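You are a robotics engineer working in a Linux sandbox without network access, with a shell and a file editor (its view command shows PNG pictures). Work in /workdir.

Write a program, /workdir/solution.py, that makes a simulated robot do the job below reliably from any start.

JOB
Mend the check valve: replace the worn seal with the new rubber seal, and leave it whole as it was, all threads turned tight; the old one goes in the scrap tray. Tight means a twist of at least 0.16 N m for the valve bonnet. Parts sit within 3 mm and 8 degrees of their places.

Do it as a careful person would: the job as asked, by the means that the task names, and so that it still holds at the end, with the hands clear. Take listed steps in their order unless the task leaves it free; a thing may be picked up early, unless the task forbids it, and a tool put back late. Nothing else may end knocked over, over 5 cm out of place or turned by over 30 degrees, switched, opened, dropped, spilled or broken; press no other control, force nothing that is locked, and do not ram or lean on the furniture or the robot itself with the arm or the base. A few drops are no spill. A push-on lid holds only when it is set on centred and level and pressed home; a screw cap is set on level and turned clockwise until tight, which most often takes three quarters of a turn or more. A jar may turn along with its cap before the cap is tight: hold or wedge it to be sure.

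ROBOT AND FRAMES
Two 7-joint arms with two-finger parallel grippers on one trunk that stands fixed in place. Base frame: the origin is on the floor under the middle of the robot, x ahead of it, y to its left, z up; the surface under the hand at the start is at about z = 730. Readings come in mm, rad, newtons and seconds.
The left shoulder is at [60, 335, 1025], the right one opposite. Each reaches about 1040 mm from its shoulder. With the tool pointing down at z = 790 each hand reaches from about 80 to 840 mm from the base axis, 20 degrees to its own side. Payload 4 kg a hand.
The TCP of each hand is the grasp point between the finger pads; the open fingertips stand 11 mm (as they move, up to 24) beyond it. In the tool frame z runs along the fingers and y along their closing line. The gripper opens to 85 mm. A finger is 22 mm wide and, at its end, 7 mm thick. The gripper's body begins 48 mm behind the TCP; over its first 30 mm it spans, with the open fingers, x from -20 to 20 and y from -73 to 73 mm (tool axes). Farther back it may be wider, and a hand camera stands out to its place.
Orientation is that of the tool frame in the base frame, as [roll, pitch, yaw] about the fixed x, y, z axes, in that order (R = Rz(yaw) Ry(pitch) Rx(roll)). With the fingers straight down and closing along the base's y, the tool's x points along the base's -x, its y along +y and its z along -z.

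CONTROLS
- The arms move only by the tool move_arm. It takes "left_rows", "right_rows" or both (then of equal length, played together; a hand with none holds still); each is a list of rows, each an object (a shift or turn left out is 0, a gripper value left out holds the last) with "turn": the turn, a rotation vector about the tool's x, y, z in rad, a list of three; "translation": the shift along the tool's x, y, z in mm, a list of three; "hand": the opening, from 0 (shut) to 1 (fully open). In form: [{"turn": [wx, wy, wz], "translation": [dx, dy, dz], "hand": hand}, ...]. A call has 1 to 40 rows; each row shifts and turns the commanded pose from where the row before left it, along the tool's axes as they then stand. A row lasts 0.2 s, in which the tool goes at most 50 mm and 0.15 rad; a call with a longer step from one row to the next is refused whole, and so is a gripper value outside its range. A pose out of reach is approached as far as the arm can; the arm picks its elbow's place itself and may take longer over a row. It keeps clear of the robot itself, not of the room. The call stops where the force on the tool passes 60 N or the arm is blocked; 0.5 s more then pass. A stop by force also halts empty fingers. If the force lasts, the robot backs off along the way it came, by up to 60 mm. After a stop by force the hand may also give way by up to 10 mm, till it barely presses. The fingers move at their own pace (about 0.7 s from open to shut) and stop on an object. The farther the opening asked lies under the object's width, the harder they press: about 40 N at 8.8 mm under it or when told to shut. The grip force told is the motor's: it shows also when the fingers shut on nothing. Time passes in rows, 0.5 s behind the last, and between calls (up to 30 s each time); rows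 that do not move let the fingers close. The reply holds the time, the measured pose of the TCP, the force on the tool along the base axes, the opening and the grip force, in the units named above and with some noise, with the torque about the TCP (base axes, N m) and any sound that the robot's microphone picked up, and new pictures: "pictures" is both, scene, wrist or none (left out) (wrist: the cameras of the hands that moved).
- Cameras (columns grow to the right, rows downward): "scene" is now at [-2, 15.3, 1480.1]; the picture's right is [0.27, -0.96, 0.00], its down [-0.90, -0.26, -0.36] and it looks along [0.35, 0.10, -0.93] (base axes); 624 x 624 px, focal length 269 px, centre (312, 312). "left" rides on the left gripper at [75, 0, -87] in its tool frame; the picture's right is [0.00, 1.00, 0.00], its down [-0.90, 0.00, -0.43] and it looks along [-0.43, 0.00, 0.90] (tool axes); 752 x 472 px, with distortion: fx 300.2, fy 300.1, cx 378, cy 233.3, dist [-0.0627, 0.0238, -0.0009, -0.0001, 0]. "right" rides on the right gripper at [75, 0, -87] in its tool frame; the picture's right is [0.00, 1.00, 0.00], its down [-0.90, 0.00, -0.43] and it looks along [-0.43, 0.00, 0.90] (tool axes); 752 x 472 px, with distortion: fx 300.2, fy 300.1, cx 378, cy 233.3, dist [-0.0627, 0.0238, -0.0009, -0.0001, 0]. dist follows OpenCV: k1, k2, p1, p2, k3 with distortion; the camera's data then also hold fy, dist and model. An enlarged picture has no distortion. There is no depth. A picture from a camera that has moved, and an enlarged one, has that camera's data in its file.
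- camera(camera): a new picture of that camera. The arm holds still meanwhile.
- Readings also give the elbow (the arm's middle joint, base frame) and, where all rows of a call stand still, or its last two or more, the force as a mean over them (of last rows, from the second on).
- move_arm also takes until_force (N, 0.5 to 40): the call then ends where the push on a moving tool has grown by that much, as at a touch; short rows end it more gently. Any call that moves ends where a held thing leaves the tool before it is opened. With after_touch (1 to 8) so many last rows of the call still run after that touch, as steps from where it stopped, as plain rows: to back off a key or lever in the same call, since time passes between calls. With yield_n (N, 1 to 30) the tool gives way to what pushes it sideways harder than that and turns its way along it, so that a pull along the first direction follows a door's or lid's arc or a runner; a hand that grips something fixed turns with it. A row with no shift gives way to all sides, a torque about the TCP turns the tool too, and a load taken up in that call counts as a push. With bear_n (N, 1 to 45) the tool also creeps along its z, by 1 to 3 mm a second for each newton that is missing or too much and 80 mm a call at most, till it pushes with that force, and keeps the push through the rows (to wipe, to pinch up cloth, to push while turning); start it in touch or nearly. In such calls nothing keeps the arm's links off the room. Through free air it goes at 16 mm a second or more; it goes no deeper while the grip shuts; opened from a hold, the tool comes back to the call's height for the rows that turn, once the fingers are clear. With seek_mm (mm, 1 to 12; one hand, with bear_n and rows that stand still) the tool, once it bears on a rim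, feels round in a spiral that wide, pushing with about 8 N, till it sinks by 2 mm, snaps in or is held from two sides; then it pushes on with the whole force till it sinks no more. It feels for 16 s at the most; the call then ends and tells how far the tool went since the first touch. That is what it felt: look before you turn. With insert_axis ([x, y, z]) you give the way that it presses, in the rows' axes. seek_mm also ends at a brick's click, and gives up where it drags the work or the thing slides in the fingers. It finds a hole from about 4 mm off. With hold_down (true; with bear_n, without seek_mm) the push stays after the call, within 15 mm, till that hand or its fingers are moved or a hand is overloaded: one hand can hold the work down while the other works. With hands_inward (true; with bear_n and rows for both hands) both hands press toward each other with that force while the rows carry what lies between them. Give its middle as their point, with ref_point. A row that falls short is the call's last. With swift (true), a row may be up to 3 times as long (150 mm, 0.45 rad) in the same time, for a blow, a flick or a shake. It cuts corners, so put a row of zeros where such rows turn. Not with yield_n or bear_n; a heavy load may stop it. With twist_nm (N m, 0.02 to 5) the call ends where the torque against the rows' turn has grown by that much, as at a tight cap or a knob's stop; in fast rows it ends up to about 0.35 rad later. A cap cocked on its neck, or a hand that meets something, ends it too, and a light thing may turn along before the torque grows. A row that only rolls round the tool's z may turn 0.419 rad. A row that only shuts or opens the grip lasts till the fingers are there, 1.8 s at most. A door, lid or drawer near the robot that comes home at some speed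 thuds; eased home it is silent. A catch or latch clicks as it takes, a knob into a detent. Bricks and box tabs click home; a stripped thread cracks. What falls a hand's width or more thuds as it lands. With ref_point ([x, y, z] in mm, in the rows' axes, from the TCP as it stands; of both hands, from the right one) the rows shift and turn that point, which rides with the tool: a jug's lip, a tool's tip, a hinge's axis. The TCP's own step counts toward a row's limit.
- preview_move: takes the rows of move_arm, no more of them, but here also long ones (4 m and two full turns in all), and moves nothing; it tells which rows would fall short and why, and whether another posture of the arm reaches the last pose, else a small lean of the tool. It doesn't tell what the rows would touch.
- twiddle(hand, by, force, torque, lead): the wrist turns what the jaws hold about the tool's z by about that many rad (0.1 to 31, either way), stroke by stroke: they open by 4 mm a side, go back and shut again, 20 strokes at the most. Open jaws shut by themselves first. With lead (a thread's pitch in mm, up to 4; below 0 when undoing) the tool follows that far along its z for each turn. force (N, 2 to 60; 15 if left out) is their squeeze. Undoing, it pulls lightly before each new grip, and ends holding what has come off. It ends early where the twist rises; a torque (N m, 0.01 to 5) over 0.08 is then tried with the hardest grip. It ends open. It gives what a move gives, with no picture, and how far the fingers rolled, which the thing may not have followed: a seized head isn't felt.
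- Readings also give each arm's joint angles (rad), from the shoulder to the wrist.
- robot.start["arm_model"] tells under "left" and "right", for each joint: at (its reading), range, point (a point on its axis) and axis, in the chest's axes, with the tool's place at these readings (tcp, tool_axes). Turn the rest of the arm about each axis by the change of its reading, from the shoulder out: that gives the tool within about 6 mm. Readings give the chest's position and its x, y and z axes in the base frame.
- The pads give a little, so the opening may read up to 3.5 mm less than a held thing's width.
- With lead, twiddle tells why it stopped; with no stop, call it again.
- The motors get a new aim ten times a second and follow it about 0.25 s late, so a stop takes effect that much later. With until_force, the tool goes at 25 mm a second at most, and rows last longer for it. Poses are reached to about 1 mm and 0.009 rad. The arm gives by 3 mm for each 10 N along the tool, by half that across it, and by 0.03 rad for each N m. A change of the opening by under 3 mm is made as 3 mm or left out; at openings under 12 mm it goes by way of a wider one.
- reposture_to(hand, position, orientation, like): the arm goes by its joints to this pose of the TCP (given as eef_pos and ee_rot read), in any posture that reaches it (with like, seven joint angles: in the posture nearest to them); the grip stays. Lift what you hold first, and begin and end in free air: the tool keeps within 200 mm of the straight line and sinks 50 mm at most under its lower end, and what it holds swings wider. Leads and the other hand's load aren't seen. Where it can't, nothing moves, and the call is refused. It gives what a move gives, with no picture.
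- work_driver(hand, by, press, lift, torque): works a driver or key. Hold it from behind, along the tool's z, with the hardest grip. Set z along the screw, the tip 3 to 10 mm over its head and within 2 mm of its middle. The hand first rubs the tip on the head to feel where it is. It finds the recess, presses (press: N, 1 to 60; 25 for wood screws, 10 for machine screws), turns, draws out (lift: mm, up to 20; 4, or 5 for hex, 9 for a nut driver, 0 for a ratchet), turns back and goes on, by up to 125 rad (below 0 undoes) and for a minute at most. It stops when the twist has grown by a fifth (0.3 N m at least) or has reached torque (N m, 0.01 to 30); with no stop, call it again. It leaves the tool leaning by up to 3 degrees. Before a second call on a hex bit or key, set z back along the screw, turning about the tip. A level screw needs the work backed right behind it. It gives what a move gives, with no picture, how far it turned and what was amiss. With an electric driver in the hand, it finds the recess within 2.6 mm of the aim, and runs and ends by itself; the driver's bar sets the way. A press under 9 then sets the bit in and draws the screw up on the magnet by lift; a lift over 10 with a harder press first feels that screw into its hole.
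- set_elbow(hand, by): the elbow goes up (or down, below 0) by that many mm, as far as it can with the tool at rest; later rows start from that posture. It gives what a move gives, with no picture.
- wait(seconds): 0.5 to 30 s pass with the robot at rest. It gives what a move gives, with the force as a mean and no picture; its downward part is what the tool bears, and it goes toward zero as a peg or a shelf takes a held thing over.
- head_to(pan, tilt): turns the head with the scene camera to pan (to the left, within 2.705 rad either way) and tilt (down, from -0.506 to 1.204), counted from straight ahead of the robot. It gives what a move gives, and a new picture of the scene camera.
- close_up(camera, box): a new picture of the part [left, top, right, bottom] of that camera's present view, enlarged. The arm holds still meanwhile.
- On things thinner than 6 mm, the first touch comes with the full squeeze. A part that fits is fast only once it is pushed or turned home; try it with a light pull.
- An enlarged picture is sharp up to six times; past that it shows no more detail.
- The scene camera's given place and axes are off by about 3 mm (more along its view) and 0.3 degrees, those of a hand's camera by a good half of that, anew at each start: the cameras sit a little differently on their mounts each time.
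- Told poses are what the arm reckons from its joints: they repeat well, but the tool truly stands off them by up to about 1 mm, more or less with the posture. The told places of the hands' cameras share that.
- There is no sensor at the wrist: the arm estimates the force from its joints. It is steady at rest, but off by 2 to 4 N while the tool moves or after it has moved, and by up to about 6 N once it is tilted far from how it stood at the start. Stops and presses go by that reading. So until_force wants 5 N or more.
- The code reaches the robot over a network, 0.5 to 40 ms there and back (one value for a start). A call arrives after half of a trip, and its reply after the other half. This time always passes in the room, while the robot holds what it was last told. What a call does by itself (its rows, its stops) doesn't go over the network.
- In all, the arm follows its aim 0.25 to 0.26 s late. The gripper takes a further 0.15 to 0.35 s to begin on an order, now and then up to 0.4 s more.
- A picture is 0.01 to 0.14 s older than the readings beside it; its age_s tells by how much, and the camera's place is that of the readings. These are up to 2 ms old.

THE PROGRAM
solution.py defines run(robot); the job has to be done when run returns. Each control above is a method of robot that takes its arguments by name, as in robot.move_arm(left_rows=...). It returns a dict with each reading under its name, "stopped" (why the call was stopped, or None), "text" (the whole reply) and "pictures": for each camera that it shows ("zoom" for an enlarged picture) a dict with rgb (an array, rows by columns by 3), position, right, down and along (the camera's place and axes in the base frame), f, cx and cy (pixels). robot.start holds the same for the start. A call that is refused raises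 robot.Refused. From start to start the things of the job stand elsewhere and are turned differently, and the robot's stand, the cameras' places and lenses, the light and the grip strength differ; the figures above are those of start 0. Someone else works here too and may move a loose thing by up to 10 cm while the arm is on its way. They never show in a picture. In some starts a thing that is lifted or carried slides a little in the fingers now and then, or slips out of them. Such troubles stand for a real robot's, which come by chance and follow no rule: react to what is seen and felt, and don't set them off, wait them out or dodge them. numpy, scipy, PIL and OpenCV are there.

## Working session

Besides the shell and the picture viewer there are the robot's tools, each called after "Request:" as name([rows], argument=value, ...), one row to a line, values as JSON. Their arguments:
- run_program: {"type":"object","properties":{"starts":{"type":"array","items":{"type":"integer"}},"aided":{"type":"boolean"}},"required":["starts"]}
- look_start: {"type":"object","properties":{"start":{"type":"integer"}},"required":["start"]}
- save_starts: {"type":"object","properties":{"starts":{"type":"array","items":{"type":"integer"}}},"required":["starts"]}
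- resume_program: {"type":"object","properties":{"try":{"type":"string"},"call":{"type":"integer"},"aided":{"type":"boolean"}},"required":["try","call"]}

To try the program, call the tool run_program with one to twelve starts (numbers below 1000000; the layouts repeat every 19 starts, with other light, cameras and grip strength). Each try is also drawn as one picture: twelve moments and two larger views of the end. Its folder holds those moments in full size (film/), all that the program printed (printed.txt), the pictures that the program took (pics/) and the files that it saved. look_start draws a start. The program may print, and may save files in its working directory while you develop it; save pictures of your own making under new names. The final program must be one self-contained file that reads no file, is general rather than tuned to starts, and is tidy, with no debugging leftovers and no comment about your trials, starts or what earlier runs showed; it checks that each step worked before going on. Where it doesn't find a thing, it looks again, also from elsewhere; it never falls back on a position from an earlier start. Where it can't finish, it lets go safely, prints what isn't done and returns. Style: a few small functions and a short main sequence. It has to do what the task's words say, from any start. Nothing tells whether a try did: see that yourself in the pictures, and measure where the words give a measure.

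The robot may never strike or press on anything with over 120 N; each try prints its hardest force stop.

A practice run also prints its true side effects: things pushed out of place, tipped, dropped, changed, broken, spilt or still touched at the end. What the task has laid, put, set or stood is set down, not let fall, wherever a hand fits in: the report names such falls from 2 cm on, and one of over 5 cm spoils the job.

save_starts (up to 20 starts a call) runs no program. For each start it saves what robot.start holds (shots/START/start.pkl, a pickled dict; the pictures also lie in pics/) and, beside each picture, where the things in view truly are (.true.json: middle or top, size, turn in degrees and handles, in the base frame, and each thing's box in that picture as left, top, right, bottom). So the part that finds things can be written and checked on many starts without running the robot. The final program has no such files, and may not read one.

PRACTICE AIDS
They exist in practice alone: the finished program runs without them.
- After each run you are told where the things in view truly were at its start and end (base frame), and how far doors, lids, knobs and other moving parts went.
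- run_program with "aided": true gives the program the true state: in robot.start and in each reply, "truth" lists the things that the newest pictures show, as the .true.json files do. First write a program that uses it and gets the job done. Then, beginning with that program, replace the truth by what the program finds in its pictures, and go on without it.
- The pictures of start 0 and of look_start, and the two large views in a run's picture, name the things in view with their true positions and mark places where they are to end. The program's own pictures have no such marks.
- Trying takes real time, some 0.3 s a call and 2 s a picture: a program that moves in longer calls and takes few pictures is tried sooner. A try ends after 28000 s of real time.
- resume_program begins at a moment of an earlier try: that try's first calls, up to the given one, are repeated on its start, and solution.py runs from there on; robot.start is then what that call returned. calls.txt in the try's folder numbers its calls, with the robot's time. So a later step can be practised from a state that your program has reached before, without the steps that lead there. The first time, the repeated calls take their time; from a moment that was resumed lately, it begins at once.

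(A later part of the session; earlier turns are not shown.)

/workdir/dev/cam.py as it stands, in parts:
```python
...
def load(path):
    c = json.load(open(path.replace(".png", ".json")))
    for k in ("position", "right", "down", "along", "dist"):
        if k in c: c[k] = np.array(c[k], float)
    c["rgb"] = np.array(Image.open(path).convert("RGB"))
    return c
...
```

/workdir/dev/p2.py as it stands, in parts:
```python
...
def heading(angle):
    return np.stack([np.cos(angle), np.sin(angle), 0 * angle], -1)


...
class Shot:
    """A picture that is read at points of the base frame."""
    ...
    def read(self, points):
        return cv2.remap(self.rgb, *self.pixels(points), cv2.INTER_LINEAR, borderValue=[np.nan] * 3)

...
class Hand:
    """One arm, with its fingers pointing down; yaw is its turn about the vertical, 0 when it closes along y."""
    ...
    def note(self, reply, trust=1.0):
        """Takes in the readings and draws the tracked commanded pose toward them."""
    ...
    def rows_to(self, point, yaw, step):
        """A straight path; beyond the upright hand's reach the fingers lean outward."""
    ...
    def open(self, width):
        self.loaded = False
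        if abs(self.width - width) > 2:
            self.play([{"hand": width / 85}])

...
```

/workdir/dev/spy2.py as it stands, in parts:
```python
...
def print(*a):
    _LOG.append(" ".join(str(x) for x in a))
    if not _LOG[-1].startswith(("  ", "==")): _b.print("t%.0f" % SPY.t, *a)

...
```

```bash
cd /workdir && grep -v "^        ~" runs/021_start102/log.txt | cut -c1-200 | sed -n 1,55p; ls runs/021_start102 runs/021_start102/film; head -c 1500 runs/021_start102/calls.txt
```

```text
== get_ready
  [1] mv  t5.9 p[420.8, -344.5, 1121.0] yaw0.00 F[1.4, -0.1, -2.2] Tz-0.04 w85.2/0.1 j7 2.56 
== find new seal
  [2] mv  t8.8 p[430.7, -50.9, 1080.3] yaw0.00 F[2.4, -0.7, -1.5] Tz0.02 w85.2/0.1 j7 2.01 
  [3] camera  
  [4] close_up  
      > fit new seal guess [ 388. -349.  730.] -> [ 388.3 -346.8  733.5] q1.00 col1.00
== find tray
  [5] mv  t10.4 p[429.9, -49.7, 1080.0] yaw0.00 F[2.8, -0.7, -0.8] Tz0.05 w85.2/0.2 j7 2.01 
  [6] camera  
== survey
  [7] mv  t11.3 p[430.0, -49.6, 1080.1] yaw0.00 F[1.0, 0.0, -0.9] Tz-0.01 w85.2/0.1 j7 2.01 
  [8] camera  
  [9] close_up  
      > fit valve guess [ 409. -100.  786.] -> [408.3 -99.6 787.1] q0.88 col1.00
  [10] mv  t13.5 p[407.8, -100.4, 907.6] yaw0.00 F[1.4, 0.4, -0.2] Tz0.03 w85.2/0.3 j7 1.86 
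  [11] close_up  
      > fit valve guess [408.3 -99.6 786. ] -> [408.5 -99.3 788.3] q0.92 col1.00
  [12] mv  t16.4 p[407.6, -100.1, 907.5] yaw-2.10 F[1.1, 0.2, -0.5] Tz0.07 w85.2/0.1 j7 0.01 
  [13] mv  t17.1 p[407.9, -100.0, 908.0] yaw-2.10 F[1.9, 0.5, -0.8] Tz0.17 w85.2/0.0 j7 -0.01 
  [14] close_up  
      > fit valve guess [408.3 -99.6 786. ] -> [410.7 -99.2 787.3] q0.93 col1.00
  [15] mv  t20.1 p[408.5, -99.8, 908.0] yaw2.09 F[2.9, 0.4, -0.1] Tz0.11 w85.2/0.0 j7 -2.09 
  [16] mv  t20.8 p[408.6, -99.6, 908.0] yaw2.10 F[3.4, -0.1, -0.3] Tz0.08 w85.2/0.1 j7 -2.10 
  [17] close_up  
      > fit valve guess [408.3 -99.6 786. ] -> [ 410.2 -101.6  787.4] q0.92 col1.00
== unscrew
  [18] mv  t22.2 p[408.6, -99.6, 907.9] yaw2.09 F[2.2, -0.2, 0.1] Tz0.05 w72.5/0.1 j7 -2.10 
  [19] mv  t23.2 p[409.7, -99.4, 831.6] yaw2.10 F[1.5, -0.6, -1.1] Tz0.12 w72.5/0.1 j7 -2.32 
  [20] mv  t24.3 p[410.3, -99.2, 831.9] yaw2.10 F[3.6, 1.4, -1.1] Tz0.07 w58.0/28.5 j7 -2.32 
  [21] mv  t28.8 p[410.1, -99.4, 833.6] yaw0.00 F[3.3, 2.9, 0.6] Tz0.00 w57.7/28.5 j7 1.42 
  [22] mv  t29.9 p[409.7, -100.0, 832.3] yaw0.00 F[0.1, -2.0, 0.4] Tz0.12 w72.5/0.1 j7 1.41 
  [23] mv  t34.3 p[410.0, -99.5, 832.5] yaw2.09 F[0.0, -1.4, 0.1] Tz-0.03 w72.5/0.0 j7 -2.40 
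  [24] mv  t35.0 p[409.3, -99.8, 832.6] yaw2.09 F[-1.2, -1.6, -0.2] Tz0.01 w72.5/0.1 j7 -2.40 
  [25] mv  t36.4 p[410.4, -99.7, 832.8] yaw2.09 F[1.8, -0.8, 0.5] Tz-0.06 w58.3/28.9 j7 -2.40 
  [26] mv  t40.9 p[410.4, -99.5, 834.5] yaw-0.00 F[4.7, 3.0, 0.3] Tz-0.06 w58.3/27.9 j7 1.41 
  [27] mv  t42.8 p[410.4, -99.4, 834.5] yaw-0.00 F[1.8, 1.3, -0.9] Tz-0.08 w71.9/0.0 j7 1.41 
  [28] mv  t47.3 p[409.5, -100.1, 833.0] yaw2.09 F[0.8, -1.0, -0.7] Tz-0.03 w71.9/0.1 j7 -2.40 
  [29] mv  t48.0 p[409.5, -100.4, 833.3] yaw2.09 F[0.7, -0.5, -0.6] Tz-0.01 w71.9/0.0 j7 -2.40 
  [30] mv  t49.3 p[410.4, -99.7, 833.7] yaw2.09 F[3.9, -0.3, -0.1] Tz-0.01 w58.3/29.1 j7 -2.40 
  [31] mv  t53.8 p[410.5, -99.3, 835.4] yaw-0.00 F[1.6, 0.6, 1.1] Tz-0.14 w58.3/29.1 j7 1.41 
  [32] mv  t55.3 p[410.5, -99.3, 835.4] yaw0.00 F[-1.0, -1.1, -0.8] Tz-0.12 w71.9/0.0 j7 1.42 
  [33] mv  t59.8 p[409.2, -99.9, 835.0] yaw2.09 F[1.6, -0.9, -2.0] Tz0.05 w71.9/0.1 j7 -2.39 
  [34] mv  t60.5 p[409.4, -100.0, 835.0] yaw2.09 F[1.5, -0.6, -2.4] Tz0.02 w71.9/0.0 j7 -2.38 
  [35] mv  t61.8 p[410.7, -99.4, 835.5] yaw2.09 F[3.9, 0.5, -2.0] Tz0.08 w57.7/29.0 j7 -2.38 
  [36] mv  t66.3 p[410.2, -99.5, 836.9] yaw0.00 F[4.9, 3.4, -1.9] Tz0.02 w57.7/28.5 j7 1.41 
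  [37] mv  t67.4 p[409.3, -100.4, 835.9] yaw0.00 F[1.5, 0.4, -1.6] Tz0.09 w72.5/0.0 j7 1.41 
  [38] mv  t72.0 p[409.2, -100.9, 836.0] yaw2.10 F[2.3, 0.6, -0.8] Tz0.10 w72.5/0.1 j7 -2.40 
  [39] mv  t72.7 p[409.1, -100.9, 835.7] yaw2.10 F[2.5, 0.7, -0.4] Tz0.12 w72.5/0.1 j7 -2.40 
  [40] mv  t73.8 p[410.7, -100.0, 837.5] yaw2.10 F[3.7, 0.1, -0.1] Tz0.06 w58.3/28.9 j7 -2.40 
  [41] mv  t78.3 p[409.8, -99.9, 838.3] yaw0.00 F[2.2, 1.6, 1.2] Tz-0.03 w58.3/28.5 j7 1.42 
  [42] mv {'until_force': 12} t79.4 p[409.1, -100.6, 844.7] yaw0.00 F[1.9, -1.6, -4.9] Tz-0.10 w58.3/28.9 j7 1.42 
== move bonnet park
  [43] mv  t81.1 p[409.1, -100.6, 908.0] yaw0.00 F[1.2, -0.4, -4.0] Tz-0.07 w58.3/28.8 j7 1.47 
  [44] mv  t82.2 p[339.0, -100.3, 907.6] yaw0.00 F[3.8, -0.9, -4.0] Tz-0.02 w58.3/28.8 j7 1.27 
runs/021_start102:
calls.txt
film
film.png
log.txt
pics
printed.txt
solution.py

runs/021_start102/film:
00_0s.png
01_11s.png
02_29s.png
03_41s.png
04_54s.png
05_72s.png
06_84s.png
07_102s.png
08_114s.png
09_129s.png
10_153s.png
11_161s.png
1 5.9 s move_arm
2 8.8 s move_arm
3 8.8 s camera
4 8.9 s close_up
5 10.4 s move_arm
6 10.5 s camera
7 11.3 s move_arm
8 11.3 s camera
9 11.5 s close_up
10 13.5 s move_arm
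11 13.5 s close_up
12 16.4 s move_arm
13 17.1 s move_arm
14 17.1 s close_up
15 20.1 s move_arm
16 20.8 s move_arm
17 20.8 s close_up
18 22.2 s move_arm
19 23.2 s move_arm
20 24.3 s move_arm
21 28.8 s move_arm
22 29.9 s move_arm
23 34.3 s move_arm
24 35.0 s move_arm
25 36.4 s move_arm
26 40.9 s move_arm
27 42.8 s move_arm
28 47.3 s move_arm
29 48.0 s move_arm
30 49.3 s move_arm
31 53.8 s move_arm
32 55.3 s move_arm
33 59.8 s move_arm
34 60.5 s move_arm
35 61.8 s move_arm
36 66.3 s move_arm
37 67.4 s move_arm
38 72.0 s move_arm
39 72.7 s move_arm
40 73.8 s move_arm
41 78.3 s move_arm
42 79.4 s move_arm
43 81.1 s move_arm
44 82.2 s move_arm
45 82.2 s camera
46 83.7 s move_arm
47 84.4 s move_arm
48 85.1 s move_arm
49 85.8 s move_arm
50 86.5 s move_arm
51 87.2 s move_arm
52 88.4 s move_arm
53 88.4 s camera
54 89.6 s move_arm
55 90.3 s move_arm
56 91.0 s move_arm
57 91.7 s move_arm
58 92.5 s move_arm
59 93.3 s move_arm
60 94.4 s move_arm
61 94.5 s camera
62 95.7 s move_arm
63 96.4 s move_arm
64 97.1 s move_arm
65 97.8 s move_arm
66 98.5 s move_arm
67 100.0 s move_arm
68 101.9 s move_arm
69 101.9 s camera
70 103.4 s move_arm
71 105.1 s move_arm
72 107.4 s move_arm
73 108.5 s move_arm
74 109.8 s move_arm
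75 109.9 s close_up
76 111.0 s move_arm
77 112.3 s move_arm
78 114.4 s move_arm
79 114.4 s close_up
80 115.2 s mo
```

View /workdir/runs/021_start102/film/06_84s.png

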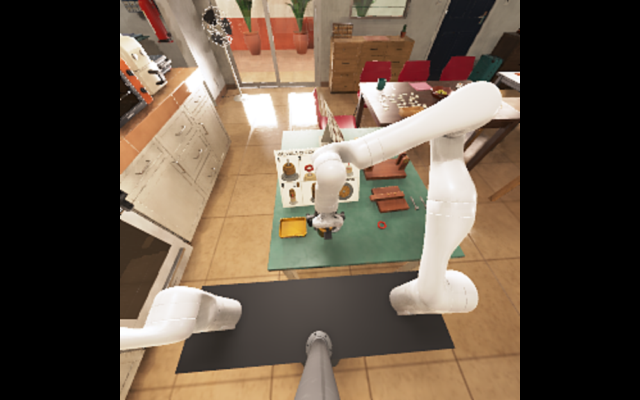

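View /workdir/runs/021_start103/film/05_118s.png

```text
The path /workdir/runs/021_start103/film/05_118s.png does not exist. Please provide a valid path.
```

```bash
cd /workdir && ls runs/021_start103/film; python3 - <<'E'
import pickle,glob
for f in sorted(glob.glob('shots/*/start.pkl'))[:1]:
    s=pickle.load(open(f,'rb'))
    print(f); print(s['arm_model']['right'])
E
```

```text
00_0s.png
01_17s.png
02_34s.png
03_50s.png
04_70s.png
05_86s.png
06_111s.png
07_131s.png
08_156s.png
09_184s.png
10_219s.png
11_259s.png
shots/0/start.pkl
{'at': [0.58311, 0.28187, -0.19042, 1.52577, 0.05445, 1.33937, 2.36265], 'range': [[-3.05433, 3.05433], [-2.19911, 2.19911], [-3.05433, 3.05433], [0.03491, 2.53073], [-3.05433, 3.05433], [-2.04204, 2.04204], [-3.05433, 3.05433]], 'point': [[60.0, -330.0, -128.4], [63.0, -334.5, 0.0], [115.3, -307.6, 202.1], [159.8, -270.8, 404.5], [299.7, -123.7, 356.9], [373.0, -51.2, 332.6], [372.9, -51.1, 165.2]], 'axis': [[0.0, 0.0, 1.0], [-0.5507, 0.8347, 0.0], [-0.2322, -0.1532, -0.9605], [-0.6925, 0.7195, 0.0527], [-0.6928, -0.6836, 0.2297], [-0.7024, 0.7118, -0.0003], [0.0, 0.0005, 1.0]], 'slides': [False, False, False, False, False, False, False], 'tcp': [372.9, -51.2, 23.1], 'tool_axes': [[-1.0, 0.0001, 0.0], [0.0001, 1.0, -0.0005], [0.0, -0.0005, -1.0]]}
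```

```bash
cd /workdir && python3 - <<'E'
src=open('dev/p2.py').read()
src+='''

def run(robot):
    h = Hand(robot, "right")
    print(robot.start["text"])
    for p in ([300,-20,908],[290,-75,760],[280,-100,760],[300,-150,760],[280,-200,760],[330,-40,760],[300,0,760],[300,60,760],[280,100,760]):
        r = robot.preview_move(right_rows=h.rows_to(np.array(p,float),0.0,25))
        print(p, r["text"][:700], {k:v for k,v in r.items() if k not in ("text","pictures")} if p[1]==-20 else "")
    r = robot.set_elbow(hand="right", by=-100)
    print(r["text"])
    h.note(r)
    for p in ([300,-20,908],[290,-75,760]):
        r = robot.preview_move(right_rows=h.rows_to(np.array(p,float),0.0,25))
        print(p, r["text"][:700])
'''
open('solution.py','w').write(src)
E
```

```text
(no output)
```

Request:
resume_program(try="021_start102", call=47)

```text
start 102: the program ran to its end; ended at 85 s after 12 calls; force stops 0; side effects: cv bonnet is still touched; picture: runs/022_start102/film.png
truly, at the start (base frame, mm): rubber seal middle [389.0, -348.0, 734.0], turned -2.0 degrees; valve spring middle [410.0, -100.0, 830.0], turned -90.0 degrees; valve bonnet middle [410.0, -100.0, 827.0], turned -90.0 degrees; scrap top [400.0, 100.0, 734.0], turned -90.0 degrees; check valve leaflet middle [635.0, -47.0, 863.0], turned -87.0 degrees; scrap tray middle [400.0, 100.0, 744.0], turned -90.0 degrees; press lid middle [544.0, -416.0, 759.0], turned 4.0 degrees; hinge pin middle [510.0, -565.0, 737.0], turned 104.0 degrees
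truly, at the end (base frame, mm): rubber seal middle [389.0, -348.0, 734.0], turned -2.0 degrees; valve spring middle [410.0, -100.0, 830.0], turned -90.0 degrees; valve bonnet middle [315.0, -47.0, 904.0], turned 26.0 degrees; scrap top [400.0, 100.0, 734.0], turned -90.0 degrees; scrap tray middle [400.0, 100.0, 744.0], turned -90.0 degrees; check valve leaflet middle [635.0, -47.0, 863.0], turned -87.0 degrees
and 0.0 rad; another posture of the arm reaches the last pose)'}
[290, -75, 760] right hand would fall short: row 2, 4, 5, 6, 7 (row 2: joint 1 at its end (1 is at the shoulder); short by 22.0 mm and 0.0 rad; another posture of the arm reaches the last pose) 
[280, -100, 760] right hand would fall short: row 4, 6 (row 4: joint 1 at its end (1 is at the shoulder); short by 13.0 mm and 0.0 rad; another posture of the arm reaches the last pose) 
[300, -150, 760] every row is in reach 
[280, -200, 760] every row is in reach 
[330, -40, 760] right hand would fall short: row 1, 2, 3, 4, 5, 6, 7 (row 1: joint 1 at its end (1 is at the shoulder); short by 18.0 mm and 0.0 rad; another posture of the arm reaches the last pose) 
[300, 0, 760] right hand would fall short: row 1, 2, 3, 4, 5, 6, 7 (row 1: joint 1 at its end (1 is at the shoulder); short by 21.0 mm and 0.0 rad; another posture of the arm reaches the last pose) 
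[300, 60, 760] right hand would fall short: row 1, 2, 3, 4, 5, 6, 7, 8 (row 1: joint 1 at its end (1 is at the shoulder); short by 22.0 mm and 0.0 rad; another posture of the arm reaches the last pose) 
[280, 100, 760] right hand would fall short: row 1, 2, 3, 4, 5, 6, 7, 8, 9 (row 1: joint 1 at its end (1 is at the shoulder); short by 23.0 mm and 0.0 rad; another posture of the arm reaches the last pose) 
time: 85.5
left_eef_pos: [301.3, 539.5, 1119.9]
left_ee_rot: [-3.14, -0.003, -3.14]
left_force: [1.3, 0.9, 0.8]
left_wrist_torque: [-0.11, 0.18, 0.13]
left_width: 85.2
left_finger_force: 0.0
left_joint angles: [-1.641, 0.822, -2.082, 1.583, 0.747, 1.93, 2.834]
left_elbow: [24.1, 631.9, 1314.9]
right_eef_pos: [314.6, -46.4, 909.0]
right_ee_rot: [3.138, 0.0, 3.136]
right_force: [-0.2, -0.6, -5.4]
right_wrist_torque: [-0.01, 0.0, -0.02]
right_width: 58.3
right_finger_force: 29.4
right_joint angles: [3.06, -0.906, 1.581, 1.962, 0.946, 1.323, 1.34]
right_elbow: [387.1, -345.1, 1290.0]
right hand out of reach, approached as far as the arm can: row 1
chest position: [-0.1, 0.1, 1024.8]
chest axes: [[1.0, 0.0, 0.0], [0.0, 1.0, 0.0], [0.0, 0.0, 1.0]]
head pan, tilt: [-0.065, 0.948]
[300, -20, 908] right hand would fall short: row 1, 2 (row 1: joint 1 at its end (1 is at the shoulder); short by 15.0 mm and 0.0 rad; another posture of the arm reaches the last pose)
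[290, -75, 760] right hand would fall short: row 2, 3, 5, 6, 7 (row 2: joint 1 at its end (1 is at the shoulder); short by 22.0 mm and 0.0 rad; another posture of the arm reaches the last pose)
```

```bash
cd /workdir && python3 - <<'E'
import pickle,glob,numpy as np
for f in sorted(glob.glob('shots/*/start.pkl'), key=lambda f:int(f.split('/')[1])):
    s=pickle.load(open(f,'rb'))
    print(f.split('/')[1], s['right_eef_pos'], np.round(s['right_joint angles'],2), s['right_elbow'], '| L', s['left_eef_pos'], np.round(s['left_joint angles'],1))
E
grep -l reposture runs/02*/calls.txt
```

```text
0 [372.8, -51.2, 1047.8] [ 0.58  0.28 -0.19  1.52  0.05  1.34  2.36] [159.9, -271.0, 1429.0] | L [398.9, 229.3, 1125.8] [-0.   0.1 -0.4  1.5  0.   1.5  2.8]
1 [393.1, -238.3, 1131.8] [-0.8   0.36 -1.5   1.48  0.36  1.63  2.47] [151.9, -440.0, 1420.9] | L [433.8, 152.8, 1141.7] [ 0.1  0.3 -0.5  1.3  0.1  1.6  2.6]
2 [352.4, -130.9, 1152.0] [ 0.26  0.11 -0.39  1.41  0.04  1.63  2.5 ] [105.0, -324.0, 1443.0] | L [420.0, 186.2, 1073.1] [-0.1  0.2 -0.6  1.5  0.1  1.4  2.6]
3 [433.6, -152.6, 1062.1] [-0.08  0.33 -0.73  1.49  0.22  1.4   2.48] [192.8, -348.2, 1424.1] | L [414.7, 198.2, 1112.6] [ 0.   0.2 -0.4  1.5  0.1  1.5  2.7]
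4 [440.9, -131.0, 1073.4] [ 0.02  0.36 -0.67  1.41  0.22  1.45  2.45] [204.0, -334.2, 1420.2] | L [400.3, 227.5, 1139.2] [ 0.   0.1 -0.3  1.4  0.   1.6  2.8]
5 [419.5, -189.1, 1139.0] [-0.15  0.23 -0.7   1.35  0.15  1.61  2.62] [151.3, -350.9, 1435.0] | L [424.5, 177.1, 1113.4] [-0.3  0.4 -1.1  1.4  0.3  1.6  2.4]
6 [435.6, -146.2, 1089.6] [-0.06  0.33 -0.74  1.4   0.22  1.48  2.48] [193.0, -345.0, 1424.3] | L [439.4, 319.5, 1124.2] [-0.4  0.2 -0.5  1.4  0.1  1.6  3. ]
7 [464.5, -391.1, 1082.6] [ 0.61  0.33  1.07  1.5  -0.29  1.48 -2.68] [181.0, -256.1, 1421.0] | L [454.0, 75.9, 1078.7] [ 0.4  0.4 -0.3  1.3  0.1  1.5  2.5]
8 [428.7, -165.7, 1064.4] [-0.18  0.33 -0.82  1.52  0.24  1.4   2.48] [187.0, -361.0, 1425.1] | L [423.9, 178.5, 1066.0] [-0.1  0.3 -0.6  1.5  0.1  1.4  2.6]
9 [443.2, -120.3, 1043.1] [ 0.02  0.4  -0.7   1.47  0.26  1.37  2.4 ] [219.9, -333.0, 1414.0] | L [492.9, 228.6, 1046.4] [-0.3  0.4 -0.8  1.4  0.3  1.4  2.6]
10 [426.0, -172.7, 1131.4] [-0.06  0.25 -0.63  1.34  0.15  1.59  2.59] [161.0, -343.4, 1432.9] | L [424.8, 175.3, 1142.8] [ 0.1  0.2 -0.4  1.3  0.1  1.6  2.7]
11 [452.3, -83.5, 1089.8] [ 0.34  0.39 -0.35  1.26  0.13  1.52  2.47] [209.8, -284.0, 1414.9] | L [442.0, 315.6, 1105.7] [-0.6  0.3 -0.9  1.5  0.2  1.5  2.9]
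12 [405.9, -215.9, 1143.0] [-0.37  0.2  -0.86  1.4   0.15  1.61  2.67] [128.9, -364.9, 1437.9] | L [444.4, 118.1, 1068.2] [ 0.   0.4 -0.7  1.4  0.3  1.4  2.4]
13 [421.0, -184.8, 1099.3] [-0.32  0.3  -0.96  1.46  0.25  1.5   2.51] [172.1, -375.9, 1428.1] | L [430.9, 160.2, 1134.4] [ 0.1  0.3 -0.5  1.3  0.1  1.6  2.6]
14 [430.6, -160.5, 1128.6] [ 0.    0.27 -0.59  1.32  0.15  1.59  2.57] [169.9, -336.0, 1430.9] | L [425.5, 173.3, 1075.2] [-0.1  0.3 -0.7  1.5  0.2  1.4  2.6]
15 [366.3, -84.0, 1144.9] [ 0.61  0.19 -0.08  1.33  0.02  1.62  2.45] [129.1, -289.1, 1438.0] | L [492.4, 230.2, 1060.1] [-0.1  0.4 -0.5  1.4  0.2  1.4  2.7]
16 [500.8, -378.1, 1064.4] [ 0.63  0.49  1.2   1.44 -0.45  1.52 -2.59] [229.9, -218.9, 1394.0] | L [454.4, 70.1, 1114.5] [ 0.4  0.4 -0.3  1.1  0.1  1.6  2.5]
17 [375.3, -28.8, 1075.5] [ 0.69  0.3  -0.1   1.4   0.03  1.44  2.35] [159.8, -254.9, 1426.0] | L [437.2, 322.9, 1120.8] [-0.5  0.2 -0.7  1.4  0.1  1.5  3. ]
18 [481.8, -252.5, 1065.7] [-0.53  0.51 -1.16  1.43  0.47  1.5   2.52] [228.9, -439.1, 1395.0] | L [432.6, 155.6, 1077.8] [-0.2  0.3 -0.8  1.5  0.3  1.5  2.5]
19 [447.5, -107.2, 1122.4] [ 0.24  0.35 -0.43  1.22  0.14  1.6   2.5 ] [200.0, -300.8, 1421.0] | L [511.8, 362.2, 1053.8] [ 0.5  0.4  0.8  1.4 -0.3  1.4 -2.8]
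25 [446.6, -109.1, 1132.7] [ 0.26  0.35 -0.4   1.19  0.13  1.63  2.51] [198.0, -300.1, 1421.0] | L [399.3, 227.6, 1116.3] [ 0.1  0.1 -0.2  1.5  0.   1.5  2.8]
26 [405.6, -362.4, 1143.0] [ 1.95 -0.57  1.29  1.5   0.56  1.78  2.57] [151.0, -534.0, 1382.0] | L [457.4, 44.8, 1152.6] [ 0.5  0.5 -0.2  0.9  0.1  1.8  2.5]
35 [452.6, -300.7, 1095.0] [-0.79  0.53 -1.44  1.46  0.52  1.6   2.53] [198.0, -484.0, 1392.1] | L [458.7, 35.5, 1152.3] [ 0.5  0.5 -0.2  0.9  0.1  1.8  2.4]
38 [453.0, -75.9, 1073.1] [ 0.38  0.4  -0.31  1.29  0.12  1.47  2.47] [212.9, -276.0, 1412.9] | L [462.7, 284.7, 1051.3] [-0.2  0.3 -0.4  1.6  0.1  1.3  2.9]
44 [452.1, -81.5, 1114.8] [ 0.38  0.38 -0.3   1.18  0.11  1.6   2.49] [207.0, -277.9, 1416.0] | L [407.5, 212.8, 1084.4] [-0.6  0.5 -1.5  1.6  0.5  1.5  2.3]
45 [524.3, -462.5, 1053.5] [ 0.28  0.52  0.96  1.32 -0.43  1.5  -2.5 ] [269.9, -279.1, 1386.2] | L [455.2, 66.3, 1073.7] [ 0.4  0.4 -0.3  1.3  0.1  1.5  2.4]
54 [461.9, -285.7, 1046.4] [-0.72  0.58 -1.39  1.56  0.57  1.48  2.46] [222.2, -487.2, 1380.0] | L [443.5, 121.7, 1098.1] [ 0.2  0.3 -0.5  1.3  0.1  1.5  2.5]
1007 [445.4, -114.9, 1077.1] [ 0.2   0.35 -0.44  1.37  0.15  1.46  2.5 ] [199.1, -307.1, 1421.0] | L [386.2, 249.2, 1114.0] [ 2.3 -0.7  1.2  1.6  0.6  1.8  2.1]
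1016 [432.2, -156.8, 1121.8] [-0.1   0.31 -0.77  1.33  0.21  1.58  2.5 ] [184.1, -350.0, 1427.0] | L [483.2, 248.6, 1068.6] [-0.1  0.3 -0.4  1.4  0.1  1.4  2.8]
runs/020_start7/calls.txt
runs/021_start111/calls.txt
```

Request:
save_starts(starts=[100,101,102,103,104,105,106,107,108,109,110,111])

```text
shots/100: start.pkl, pics/000_scene.true.json, pics/000_right.true.json, pics/000_left.true.json
shots/101: start.pkl, pics/000_scene.true.json, pics/000_right.true.json, pics/000_left.true.json
shots/102: start.pkl, pics/000_scene.true.json, pics/000_right.true.json, pics/000_left.true.json
shots/103: start.pkl, pics/000_scene.true.json, pics/000_right.true.json, pics/000_left.true.json
shots/104: start.pkl, pics/000_scene.true.json, pics/000_right.true.json, pics/000_left.true.json
shots/105: start.pkl, pics/000_scene.true.json, pics/000_right.true.json, pics/000_left.true.json
shots/106: start.pkl, pics/000_scene.true.json, pics/000_right.true.json, pics/000_left.true.json
shots/107: start.pkl, pics/000_scene.true.json, pics/000_right.true.json, pics/000_left.true.json
shots/108: start.pkl, pics/000_scene.true.json, pics/000_right.true.json, pics/000_left.true.json
shots/109: start.pkl, pics/000_scene.true.json, pics/000_right.true.json, pics/000_left.true.json
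shots/110: start.pkl, pics/000_scene.true.json, pics/000_right.true.json, pics/000_left.true.json
shots/111: start.pkl, pics/000_scene.true.json, pics/000_right.true.json, pics/000_left.true.json
```

Request:
save_starts(starts=[200,201,202,203,204,205,206,207,208,209,210,211,212,213,214,215,216,217,218,219])

```text
shots/200: start.pkl, pics/000_scene.true.json, pics/000_right.true.json, pics/000_left.true.json
shots/201: start.pkl, pics/000_scene.true.json, pics/000_right.true.json, pics/000_left.true.json
shots/202: start.pkl, pics/000_scene.true.json, pics/000_right.true.json, pics/000_left.true.json
shots/203: start.pkl, pics/000_scene.true.json, pics/000_right.true.json, pics/000_left.true.json
shots/204: start.pkl, pics/000_scene.true.json, pics/000_right.true.json, pics/000_left.true.json
shots/205: start.pkl, pics/000_scene.true.json, pics/000_right.true.json, pics/000_left.true.json
shots/206: start.pkl, pics/000_scene.true.json, pics/000_right.true.json, pics/000_left.true.json
shots/207: start.pkl, pics/000_scene.true.json, pics/000_right.true.json, pics/000_left.true.json
shots/208: start.pkl, pics/000_scene.true.json, pics/000_right.true.json, pics/000_left.true.json
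shots/209: start.pkl, pics/000_scene.true.json, pics/000_right.true.json, pics/000_left.true.json
shots/210: start.pkl, pics/000_scene.true.json, pics/000_right.true.json, pics/000_left.true.json
shots/211: start.pkl, pics/000_scene.true.json, pics/000_right.true.json, pics/000_left.true.json
shots/212: start.pkl, pics/000_scene.true.json, pics/000_right.true.json, pics/000_left.true.json
shots/213: start.pkl, pics/000_scene.true.json, pics/000_right.true.json, pics/000_left.true.json
shots/214: start.pkl, pics/000_scene.true.json, pics/000_right.true.json, pics/000_left.true.json
shots/215: start.pkl, pics/000_scene.true.json, pics/000_right.true.json, pics/000_left.true.json
shots/216: start.pkl, pics/000_scene.true.json, pics/000_right.true.json, pics/000_left.true.json
shots/217: start.pkl, pics/000_scene.true.json, pics/000_right.true.json, pics/000_left.true.json
shots/218: start.pkl, pics/000_scene.true.json, pics/000_right.true.json, pics/000_left.true.json
shots/219: start.pkl, pics/000_scene.true.json, pics/000_right.true.json, pics/000_left.true.json
```

Request:
save_starts(starts=[64,83,121,140,159,178,197,73,92,130,149,168,187,37,56,75,94,20,39,58])

```text
shots/64: start.pkl, pics/000_scene.true.json, pics/000_right.true.json, pics/000_left.true.json
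shots/83: start.pkl, pics/000_scene.true.json, pics/000_right.true.json, pics/000_left.true.json
shots/121: start.pkl, pics/000_scene.true.json, pics/000_right.true.json, pics/000_left.true.json
shots/140: start.pkl, pics/000_scene.true.json, pics/000_right.true.json, pics/000_left.true.json
shots/159: start.pkl, pics/000_scene.true.json, pics/000_right.true.json, pics/000_left.true.json
shots/178: start.pkl, pics/000_scene.true.json, pics/000_right.true.json, pics/000_left.true.json
shots/197: start.pkl, pics/000_scene.true.json, pics/000_right.true.json, pics/000_left.true.json
shots/73: start.pkl, pics/000_scene.true.json, pics/000_right.true.json, pics/000_left.true.json
shots/92: start.pkl, pics/000_scene.true.json, pics/000_right.true.json, pics/000_left.true.json
shots/130: start.pkl, pics/000_scene.true.json, pics/000_right.true.json, pics/000_left.true.json
shots/149: start.pkl, pics/000_scene.true.json, pics/000_right.true.json, pics/000_left.true.json
shots/168: start.pkl, pics/000_scene.true.json, pics/000_right.true.json, pics/000_left.true.json
shots/187: start.pkl, pics/000_scene.true.json, pics/000_right.true.json, pics/000_left.true.json
shots/37: start.pkl, pics/000_scene.true.json, pics/000_right.true.json, pics/000_left.true.json
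shots/56: start.pkl, pics/000_scene.true.json, pics/000_right.true.json, pics/000_left.true.json
shots/75: start.pkl, pics/000_scene.true.json, pics/000_right.true.json, pics/000_left.true.json
shots/94: start.pkl, pics/000_scene.true.json, pics/000_right.true.json, pics/000_left.true.json
shots/20: start.pkl, pics/000_scene.true.json, pics/000_right.true.json, pics/000_left.true.json
shots/39: start.pkl, pics/000_scene.true.json, pics/000_right.true.json, pics/000_left.true.json
shots/58: start.pkl, pics/000_scene.true.json, pics/000_right.true.json, pics/000_left.true.json
```

```bash
cd /workdir && python3 - <<'E'
import pickle,glob,numpy as np
S=[]
for f in sorted(glob.glob('shots/*/start.pkl'), key=lambda f:int(f.split('/')[1])):
    s=pickle.load(open(f,'rb')); n=int(f.split('/')[1])
    q=np.array(s['right_joint angles']); ql=np.array(s['left_joint angles'])
    S.append((n,s['right_eef_pos'],s['left_eef_pos']))
    if q[1]<0.15 or abs(q[0])>0.75 or q[6]<1 or abs(q[2])>1.2:
        print(n, n%19, s['right_eef_pos'], np.round(q,2), s['right_elbow'])
    if ql[1]<0.05 or abs(ql[0])>0.9: print('   L',n,s['left_eef_pos'],ql.round(2))
R=np.array([s[1] for s in S]); L=np.array([s[2] for s in S])
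print(len(S),R.min(0),R.max(0),L.min(0),L.max(0))
E
```

```text
1 1 [393.1, -238.3, 1131.8] [-0.8   0.36 -1.5   1.48  0.36  1.63  2.47] [151.9, -440.0, 1420.9]
2 2 [352.4, -130.9, 1152.0] [ 0.26  0.11 -0.39  1.41  0.04  1.63  2.5 ] [105.0, -324.0, 1443.0]
7 7 [464.5, -391.1, 1082.6] [ 0.61  0.33  1.07  1.5  -0.29  1.48 -2.68] [181.0, -256.1, 1421.0]
16 16 [500.8, -378.1, 1064.4] [ 0.63  0.49  1.2   1.44 -0.45  1.52 -2.59] [229.9, -218.9, 1394.0]
20 1 [408.2, -211.2, 1122.9] [-0.61  0.37 -1.35  1.45  0.36  1.61  2.43] [176.0, -422.1, 1419.0]
26 7 [405.6, -362.4, 1143.0] [ 1.95 -0.57  1.29  1.5   0.56  1.78  2.57] [151.0, -534.0, 1382.0]
35 16 [452.6, -300.7, 1095.0] [-0.79  0.53 -1.44  1.46  0.52  1.6   2.53] [198.0, -484.0, 1392.1]
37 18 [462.3, -285.3, 1102.6] [-0.69  0.48 -1.3   1.4   0.46  1.6   2.58] [200.0, -457.8, 1400.9]
45 7 [524.3, -462.5, 1053.5] [ 0.28  0.52  0.96  1.32 -0.43  1.5  -2.5 ] [269.9, -279.1, 1386.2]
54 16 [461.9, -285.7, 1046.4] [-0.72  0.58 -1.39  1.56  0.57  1.48  2.46] [222.2, -487.2, 1380.0]
64 7 [501.6, -458.5, 1048.5] [ 0.36  0.49  1.05  1.42 -0.43  1.46 -2.46] [254.1, -266.1, 1392.8]
73 16 [456.3, -295.1, 1088.0] [-0.76  0.52 -1.39  1.46  0.51  1.57  2.55] [198.8, -477.1, 1394.2]
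83 7 [465.7, -370.9, 1077.8] [ 0.67  0.33  1.08  1.52 -0.3   1.47 -2.72] [178.0, -248.0, 1420.9]
92 16 [433.8, -327.7, 1079.4] [ 2.11 -0.62  1.44  1.61  0.61  1.62  2.46] [193.1, -529.1, 1370.9]
102 7 [420.8, -344.5, 1120.9] [ 2.02 -0.56  1.38  1.53  0.56  1.7   2.56] [164.2, -521.1, 1384.8]
111 16 [489.3, -347.0, 1066.2] [ 0.73  0.45  1.19  1.48 -0.42  1.5  -2.68] [206.1, -213.1, 1401.9]
121 7 [406.6, -361.0, 1095.1] [ 1.94 -0.62  1.31  1.64  0.6   1.66  2.51] [155.8, -548.9, 1371.1]
130 16 [387.7, -247.1, 1140.7] [-0.85  0.4  -1.6   1.47  0.4   1.68  2.43] [155.0, -456.1, 1414.8]
140 7 [462.9, -423.4, 1090.1] [ 0.49  0.33  1.03  1.46 -0.28  1.51 -2.61] [187.8, -271.0, 1421.0]
149 16 [464.2, -283.0, 1071.7] [-0.67  0.48 -1.24  1.48  0.45  1.5   2.58] [201.8, -455.2, 1401.0]
159 7 [464.8, -352.9, 1127.5] [ 0.8   0.38  1.31  1.38 -0.37  1.65 -2.68] [180.0, -220.0, 1412.9]
168 16 [488.4, -388.2, 1079.9] [ 0.65  0.47  1.26  1.44 -0.45  1.55 -2.56] [222.0, -218.9, 1396.9]
178 7 [386.0, -249.3, 1134.9] [-0.87  0.38 -1.59  1.5   0.38  1.65  2.45] [148.0, -453.1, 1417.9]
187 16 [460.3, -289.1, 1076.1] [-0.74  0.58 -1.45  1.48  0.58  1.58  2.46] [220.0, -491.2, 1379.0]
197 7 [449.4, -305.3, 1090.4] [-0.82  0.58 -1.53  1.48  0.58  1.62  2.48] [206.2, -503.9, 1378.9]
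   L 201 [458.4, 291.7, 1086.9] [ 2.37 -0.86  1.24  1.51  0.85  1.86  2.17]
   L 203 [467.1, 279.9, 1054.8] [ 2.35 -0.69  1.53  1.57  0.7   1.6   2.33]
206 16 [380.6, -258.3, 1128.1] [ 2.13 -0.5   1.28  1.59  0.48  1.69  2.32] [171.8, -492.0, 1397.1]
208 18 [386.2, -250.7, 1131.5] [-0.88  0.35 -1.54  1.51  0.35  1.62  2.5 ] [138.0, -443.0, 1423.1]
214 5 [405.1, -218.3, 1104.5] [-0.68  0.46 -1.51  1.52  0.46  1.59  2.33] [193.0, -450.7, 1404.9]
216 7 [431.1, -332.0, 1068.5] [ 2.11 -0.69  1.37  1.65  0.67  1.63  2.39] [204.1, -550.0, 1354.1]
   L 1007 [386.2, 249.2, 1114.0] [ 2.29 -0.68  1.19  1.61  0.64  1.78  2.09]
81 [ 352.4 -462.5 1022.2] [ 524.3  -19.1 1152. ] [ 359.3   26.5 1046.4] [ 541.   362.2 1152.6]
```

```bash
cd /workdir/dev && cat > data2.py <<'E'
"""Pictures of the p2 runs, with the truth at the time and the fit that followed."""
import glob, re, json, os, numpy as np
def dataset(pattern):
    out = []
    for d in sorted(glob.glob(pattern)):
        if not os.path.exists(d + "/log.txt"): continue
        files = sorted(f for f in glob.glob(d + "/pics/*.png") if not os.path.basename(f).startswith("000"))
        T, k, pend, stage, pos, yaw = {}, 0, None, "", None, 0
        for line in list(open(d + "/log.txt")) + ["  [0] end"]:
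            m = re.match(r"\s+~ (.+?) (\[.*?\]) yaw (\S+) tilt (\S+) (\[.*?\])", line)
            if m:
                T[m[1]] = dict(c=np.array(json.loads(m[2])), yaw=float(m[3]), tilt=float(m[4]), z=json.loads(m[5])); continue
            m = re.match(r"\s+> fit (.+?) guess \[(.*?)\] -> \[(.*?)\] q(\S+) col(\S+)", line)
            if m and pend:
                pend.update(part=m[1], guess=np.array(m[2].split(), float), foot=np.array(m[3].split(), float), q=float(m[4]), col=float(m[5])); continue
            if line.startswith("=="):
                if pend: out.append(dict(pend, T=dict(T))); pend = None
                stage = line.strip("= \n"); continue
            m = re.match(r"\s+\[(\d+)\] (\w+)", line)
            if not m: continue
            if pend: out.append(dict(pend, T=dict(T))); pend = None
            p = re.search(r" p(\[.*?\]) yaw(\S+)", line)
            if p: pos, yaw = np.array(json.loads(p[1])), float(p[2])
            if m[2] in ("camera", "close_up") and k < len(files):
                pend = dict(file=files[k], kind=m[2], stage=stage, run=os.path.basename(d), tcp=pos, yaw=yaw, k=k, call=int(m[1])); k += 1
    return out
E
cat > col2.py <<'E'
import numpy as np, collections, p2
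from data2 import dataset
from cam import load
D = dataset("/workdir/runs/02[01]_start*")
print(len(D))
rows=collections.defaultdict(list)
for e in D:
    if e.get("q",0)>0.6:
        part={p.name:p for p in (p2.NEW,p2.WORN,p2.DISC,p2.BONNET,p2.VALVE)}[e["part"]]
        s=p2.Shot(load(e["file"]),np.zeros(3))
        c,i,o,h=part.bands[0]
        ring=np.linspace(i,o,5)[:,None,None]*p2.heading(np.arange(0,2*np.pi,0.1))
        rgb=s.read(e["foot"]+p2.UP*h+ring).reshape(-1,3)
        t=rgb.sum(1)+10; red=(rgb[:,0]-rgb[:,1])/t; yel=(rgb[:,1]-rgb[:,2])/t
        rows[(part.name if part is not p2.VALVE else "bonnet",e["run"])].append(np.r_[np.nanpercentile(red,[25,75]),np.nanpercentile(yel,[25,75]),np.nanmedian(t)])
for k in sorted(rows):
    a=np.array(rows[k]); print(k,len(a),"red %.3f..%.3f yel %.3f..%.3f tot %d..%d"%(a[:,0].min(),a[:,1].max(),a[:,2].min(),a[:,3].max(),a[:,4].min(),a[:,4].max()))
E
python3 col2.py
```

```text
647
('bonnet', '020_start6') 10 red 0.052..0.222 yel 0.167..0.239 tot 207..526
('bonnet', '020_start7') 10 red 0.020..0.144 yel 0.029..0.209 tot 230..458
('bonnet', '020_start9') 10 red 0.003..0.191 yel 0.100..0.209 tot 197..647
('bonnet', '021_start100') 20 red -0.000..0.222 yel 0.188..0.228 tot 397..639
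('bonnet', '021_start101') 10 red 0.078..0.203 yel 0.138..0.209 tot 173..454
('bonnet', '021_start102') 5 red 0.031..0.169 yel 0.194..0.219 tot 371..496
('bonnet', '021_start103') 10 red -0.000..0.167 yel 0.051..0.220 tot 180..677
('bonnet', '021_start104') 10 red -0.022..0.111 yel 0.001..0.197 tot 140..644
('bonnet', '021_start105') 5 red 0.018..0.098 yel 0.191..0.209 tot 341..523
('bonnet', '021_start106') 10 red 0.019..0.166 yel 0.126..0.199 tot 291..610
('bonnet', '021_start107') 10 red 0.005..0.111 yel 0.134..0.213 tot 252..584
('bonnet', '021_start108') 10 red 0.000..0.144 yel 0.153..0.214 tot 259..638
('bonnet', '021_start109') 10 red -0.000..0.185 yel 0.164..0.228 tot 181..546
('bonnet', '021_start110') 10 red 0.032..0.151 yel 0.046..0.214 tot 228..555
('bonnet', '021_start111') 10 red 0.024..0.144 yel 0.040..0.213 tot 178..528
('disc', '020_start6') 7 red 0.003..0.019 yel 0.043..0.078 tot 327..561
('disc', '020_start7') 6 red 0.001..0.020 yel 0.027..0.059 tot 260..540
('disc', '020_start9') 6 red 0.018..0.049 yel 0.043..0.087 tot 211..413
('disc', '021_start101') 5 red 0.026..0.054 yel 0.043..0.078 tot 357..562
('disc', '021_start102') 1 red 0.030..0.043 yel 0.046..0.071 tot 509..509
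('disc', '021_start103') 6 red 0.007..0.030 yel 0.049..0.091 tot 250..540
('disc', '021_start104') 6 red -0.017..-0.003 yel -0.004..0.039 tot 263..478
('disc', '021_start105') 3 red -0.031..-0.015 yel -0.004..0.046 tot 510..675
('disc', '021_start106') 6 red 0.007..0.020 yel 0.021..0.053 tot 269..584
('disc', '021_start107') 6 red -0.017..-0.005 yel 0.021..0.061 tot 265..497
('disc', '021_start108') 6 red 0.006..0.024 yel 0.030..0.067 tot 311..621
('disc', '021_start109') 6 red -0.002..0.014 yel 0.037..0.080 tot 287..561
('disc', '021_start110') 6 red 0.009..0.026 yel 0.028..0.064 tot 237..478
('disc', '021_start111') 5 red 0.003..0.021 yel 0.031..0.066 tot 418..521
('new seal', '020_start6') 5 red 0.326..0.441 yel 0.058..0.073 tot 225..413
('new seal', '020_start7') 5 red 0.332..0.445 yel 0.046..0.062 tot 219..387
('new seal', '020_start9') 5 red 0.383..0.469 yel 0.051..0.070 tot 170..347
('new seal', '021_start100') 1 red 0.269..0.283 yel 0.078..0.082 tot 474..474
('new seal', '021_start101') 5 red 0.379..0.485 yel 0.053..0.063 tot 176..378
('new seal', '021_start102') 1 red 0.322..0.337 yel 0.072..0.075 tot 440..440
('new seal', '021_start103') 5 red 0.319..0.462 yel 0.060..0.078 tot 216..406
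('new seal', '021_start104') 5 red 0.332..0.420 yel 0.029..0.046 tot 219..336
('new seal', '021_start105') 5 red 0.299..0.399 yel 0.039..0.055 tot 229..374
('new seal', '021_start106') 5 red 0.367..0.442 yel 0.043..0.052 tot 191..422
('new seal', '021_start107') 5 red 0.324..0.417 yel 0.046..0.061 tot 228..379
('new seal', '021_start108') 5 red 0.355..0.440 yel 0.050..0.063 tot 259..404
('new seal', '021_start109') 7 red 0.313..0.439 yel 0.058..0.080 tot 213..366
('new seal', '021_start110') 7 red 0.346..0.457 yel 0.049..0.065 tot 182..383
('new seal', '021_start111') 5 red 0.274..0.441 yel 0.048..0.067 tot 223..452
('worn seal', '020_start6') 2 red 0.018..0.033 yel 0.045..0.055 tot 200..237
('worn seal', '020_start7') 2 red 0.021..0.042 yel 0.024..0.054 tot 187..197
('worn seal', '020_start9') 2 red 0.032..0.053 yel 0.040..0.076 tot 159..170
('worn seal', '021_start101') 2 red 0.052..0.070 yel 0.038..0.061 tot 160..187
('worn seal', '021_start103') 2 red 0.025..0.041 yel 0.045..0.074 tot 174..189
('worn seal', '021_start104') 2 red -0.004..0.005 yel -0.002..0.016 tot 167..188
('worn seal', '021_start105') 2 red -0.014..0.001 yel 0.009..0.038 tot 197..229
('worn seal', '021_start106') 2 red 0.022..0.031 yel 0.019..0.029 tot 188..195
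('worn seal', '021_start107') 2 red -0.005..0.007 yel 0.023..0.039 tot 166..184
('worn seal', '021_start108') 2 red 0.025..0.035 yel 0.031..0.046 tot 215..241
('worn seal', '021_start109') 2 red 0.015..0.027 yel 0.044..0.056 tot 197..203
('worn seal', '021_start110') 2 red 0.027..0.041 yel 0.029..0.043 tot 179..181
('worn seal', '021_start111') 2 red 0.019..0.033 yel 0.031..0.056 tot 214..217
```

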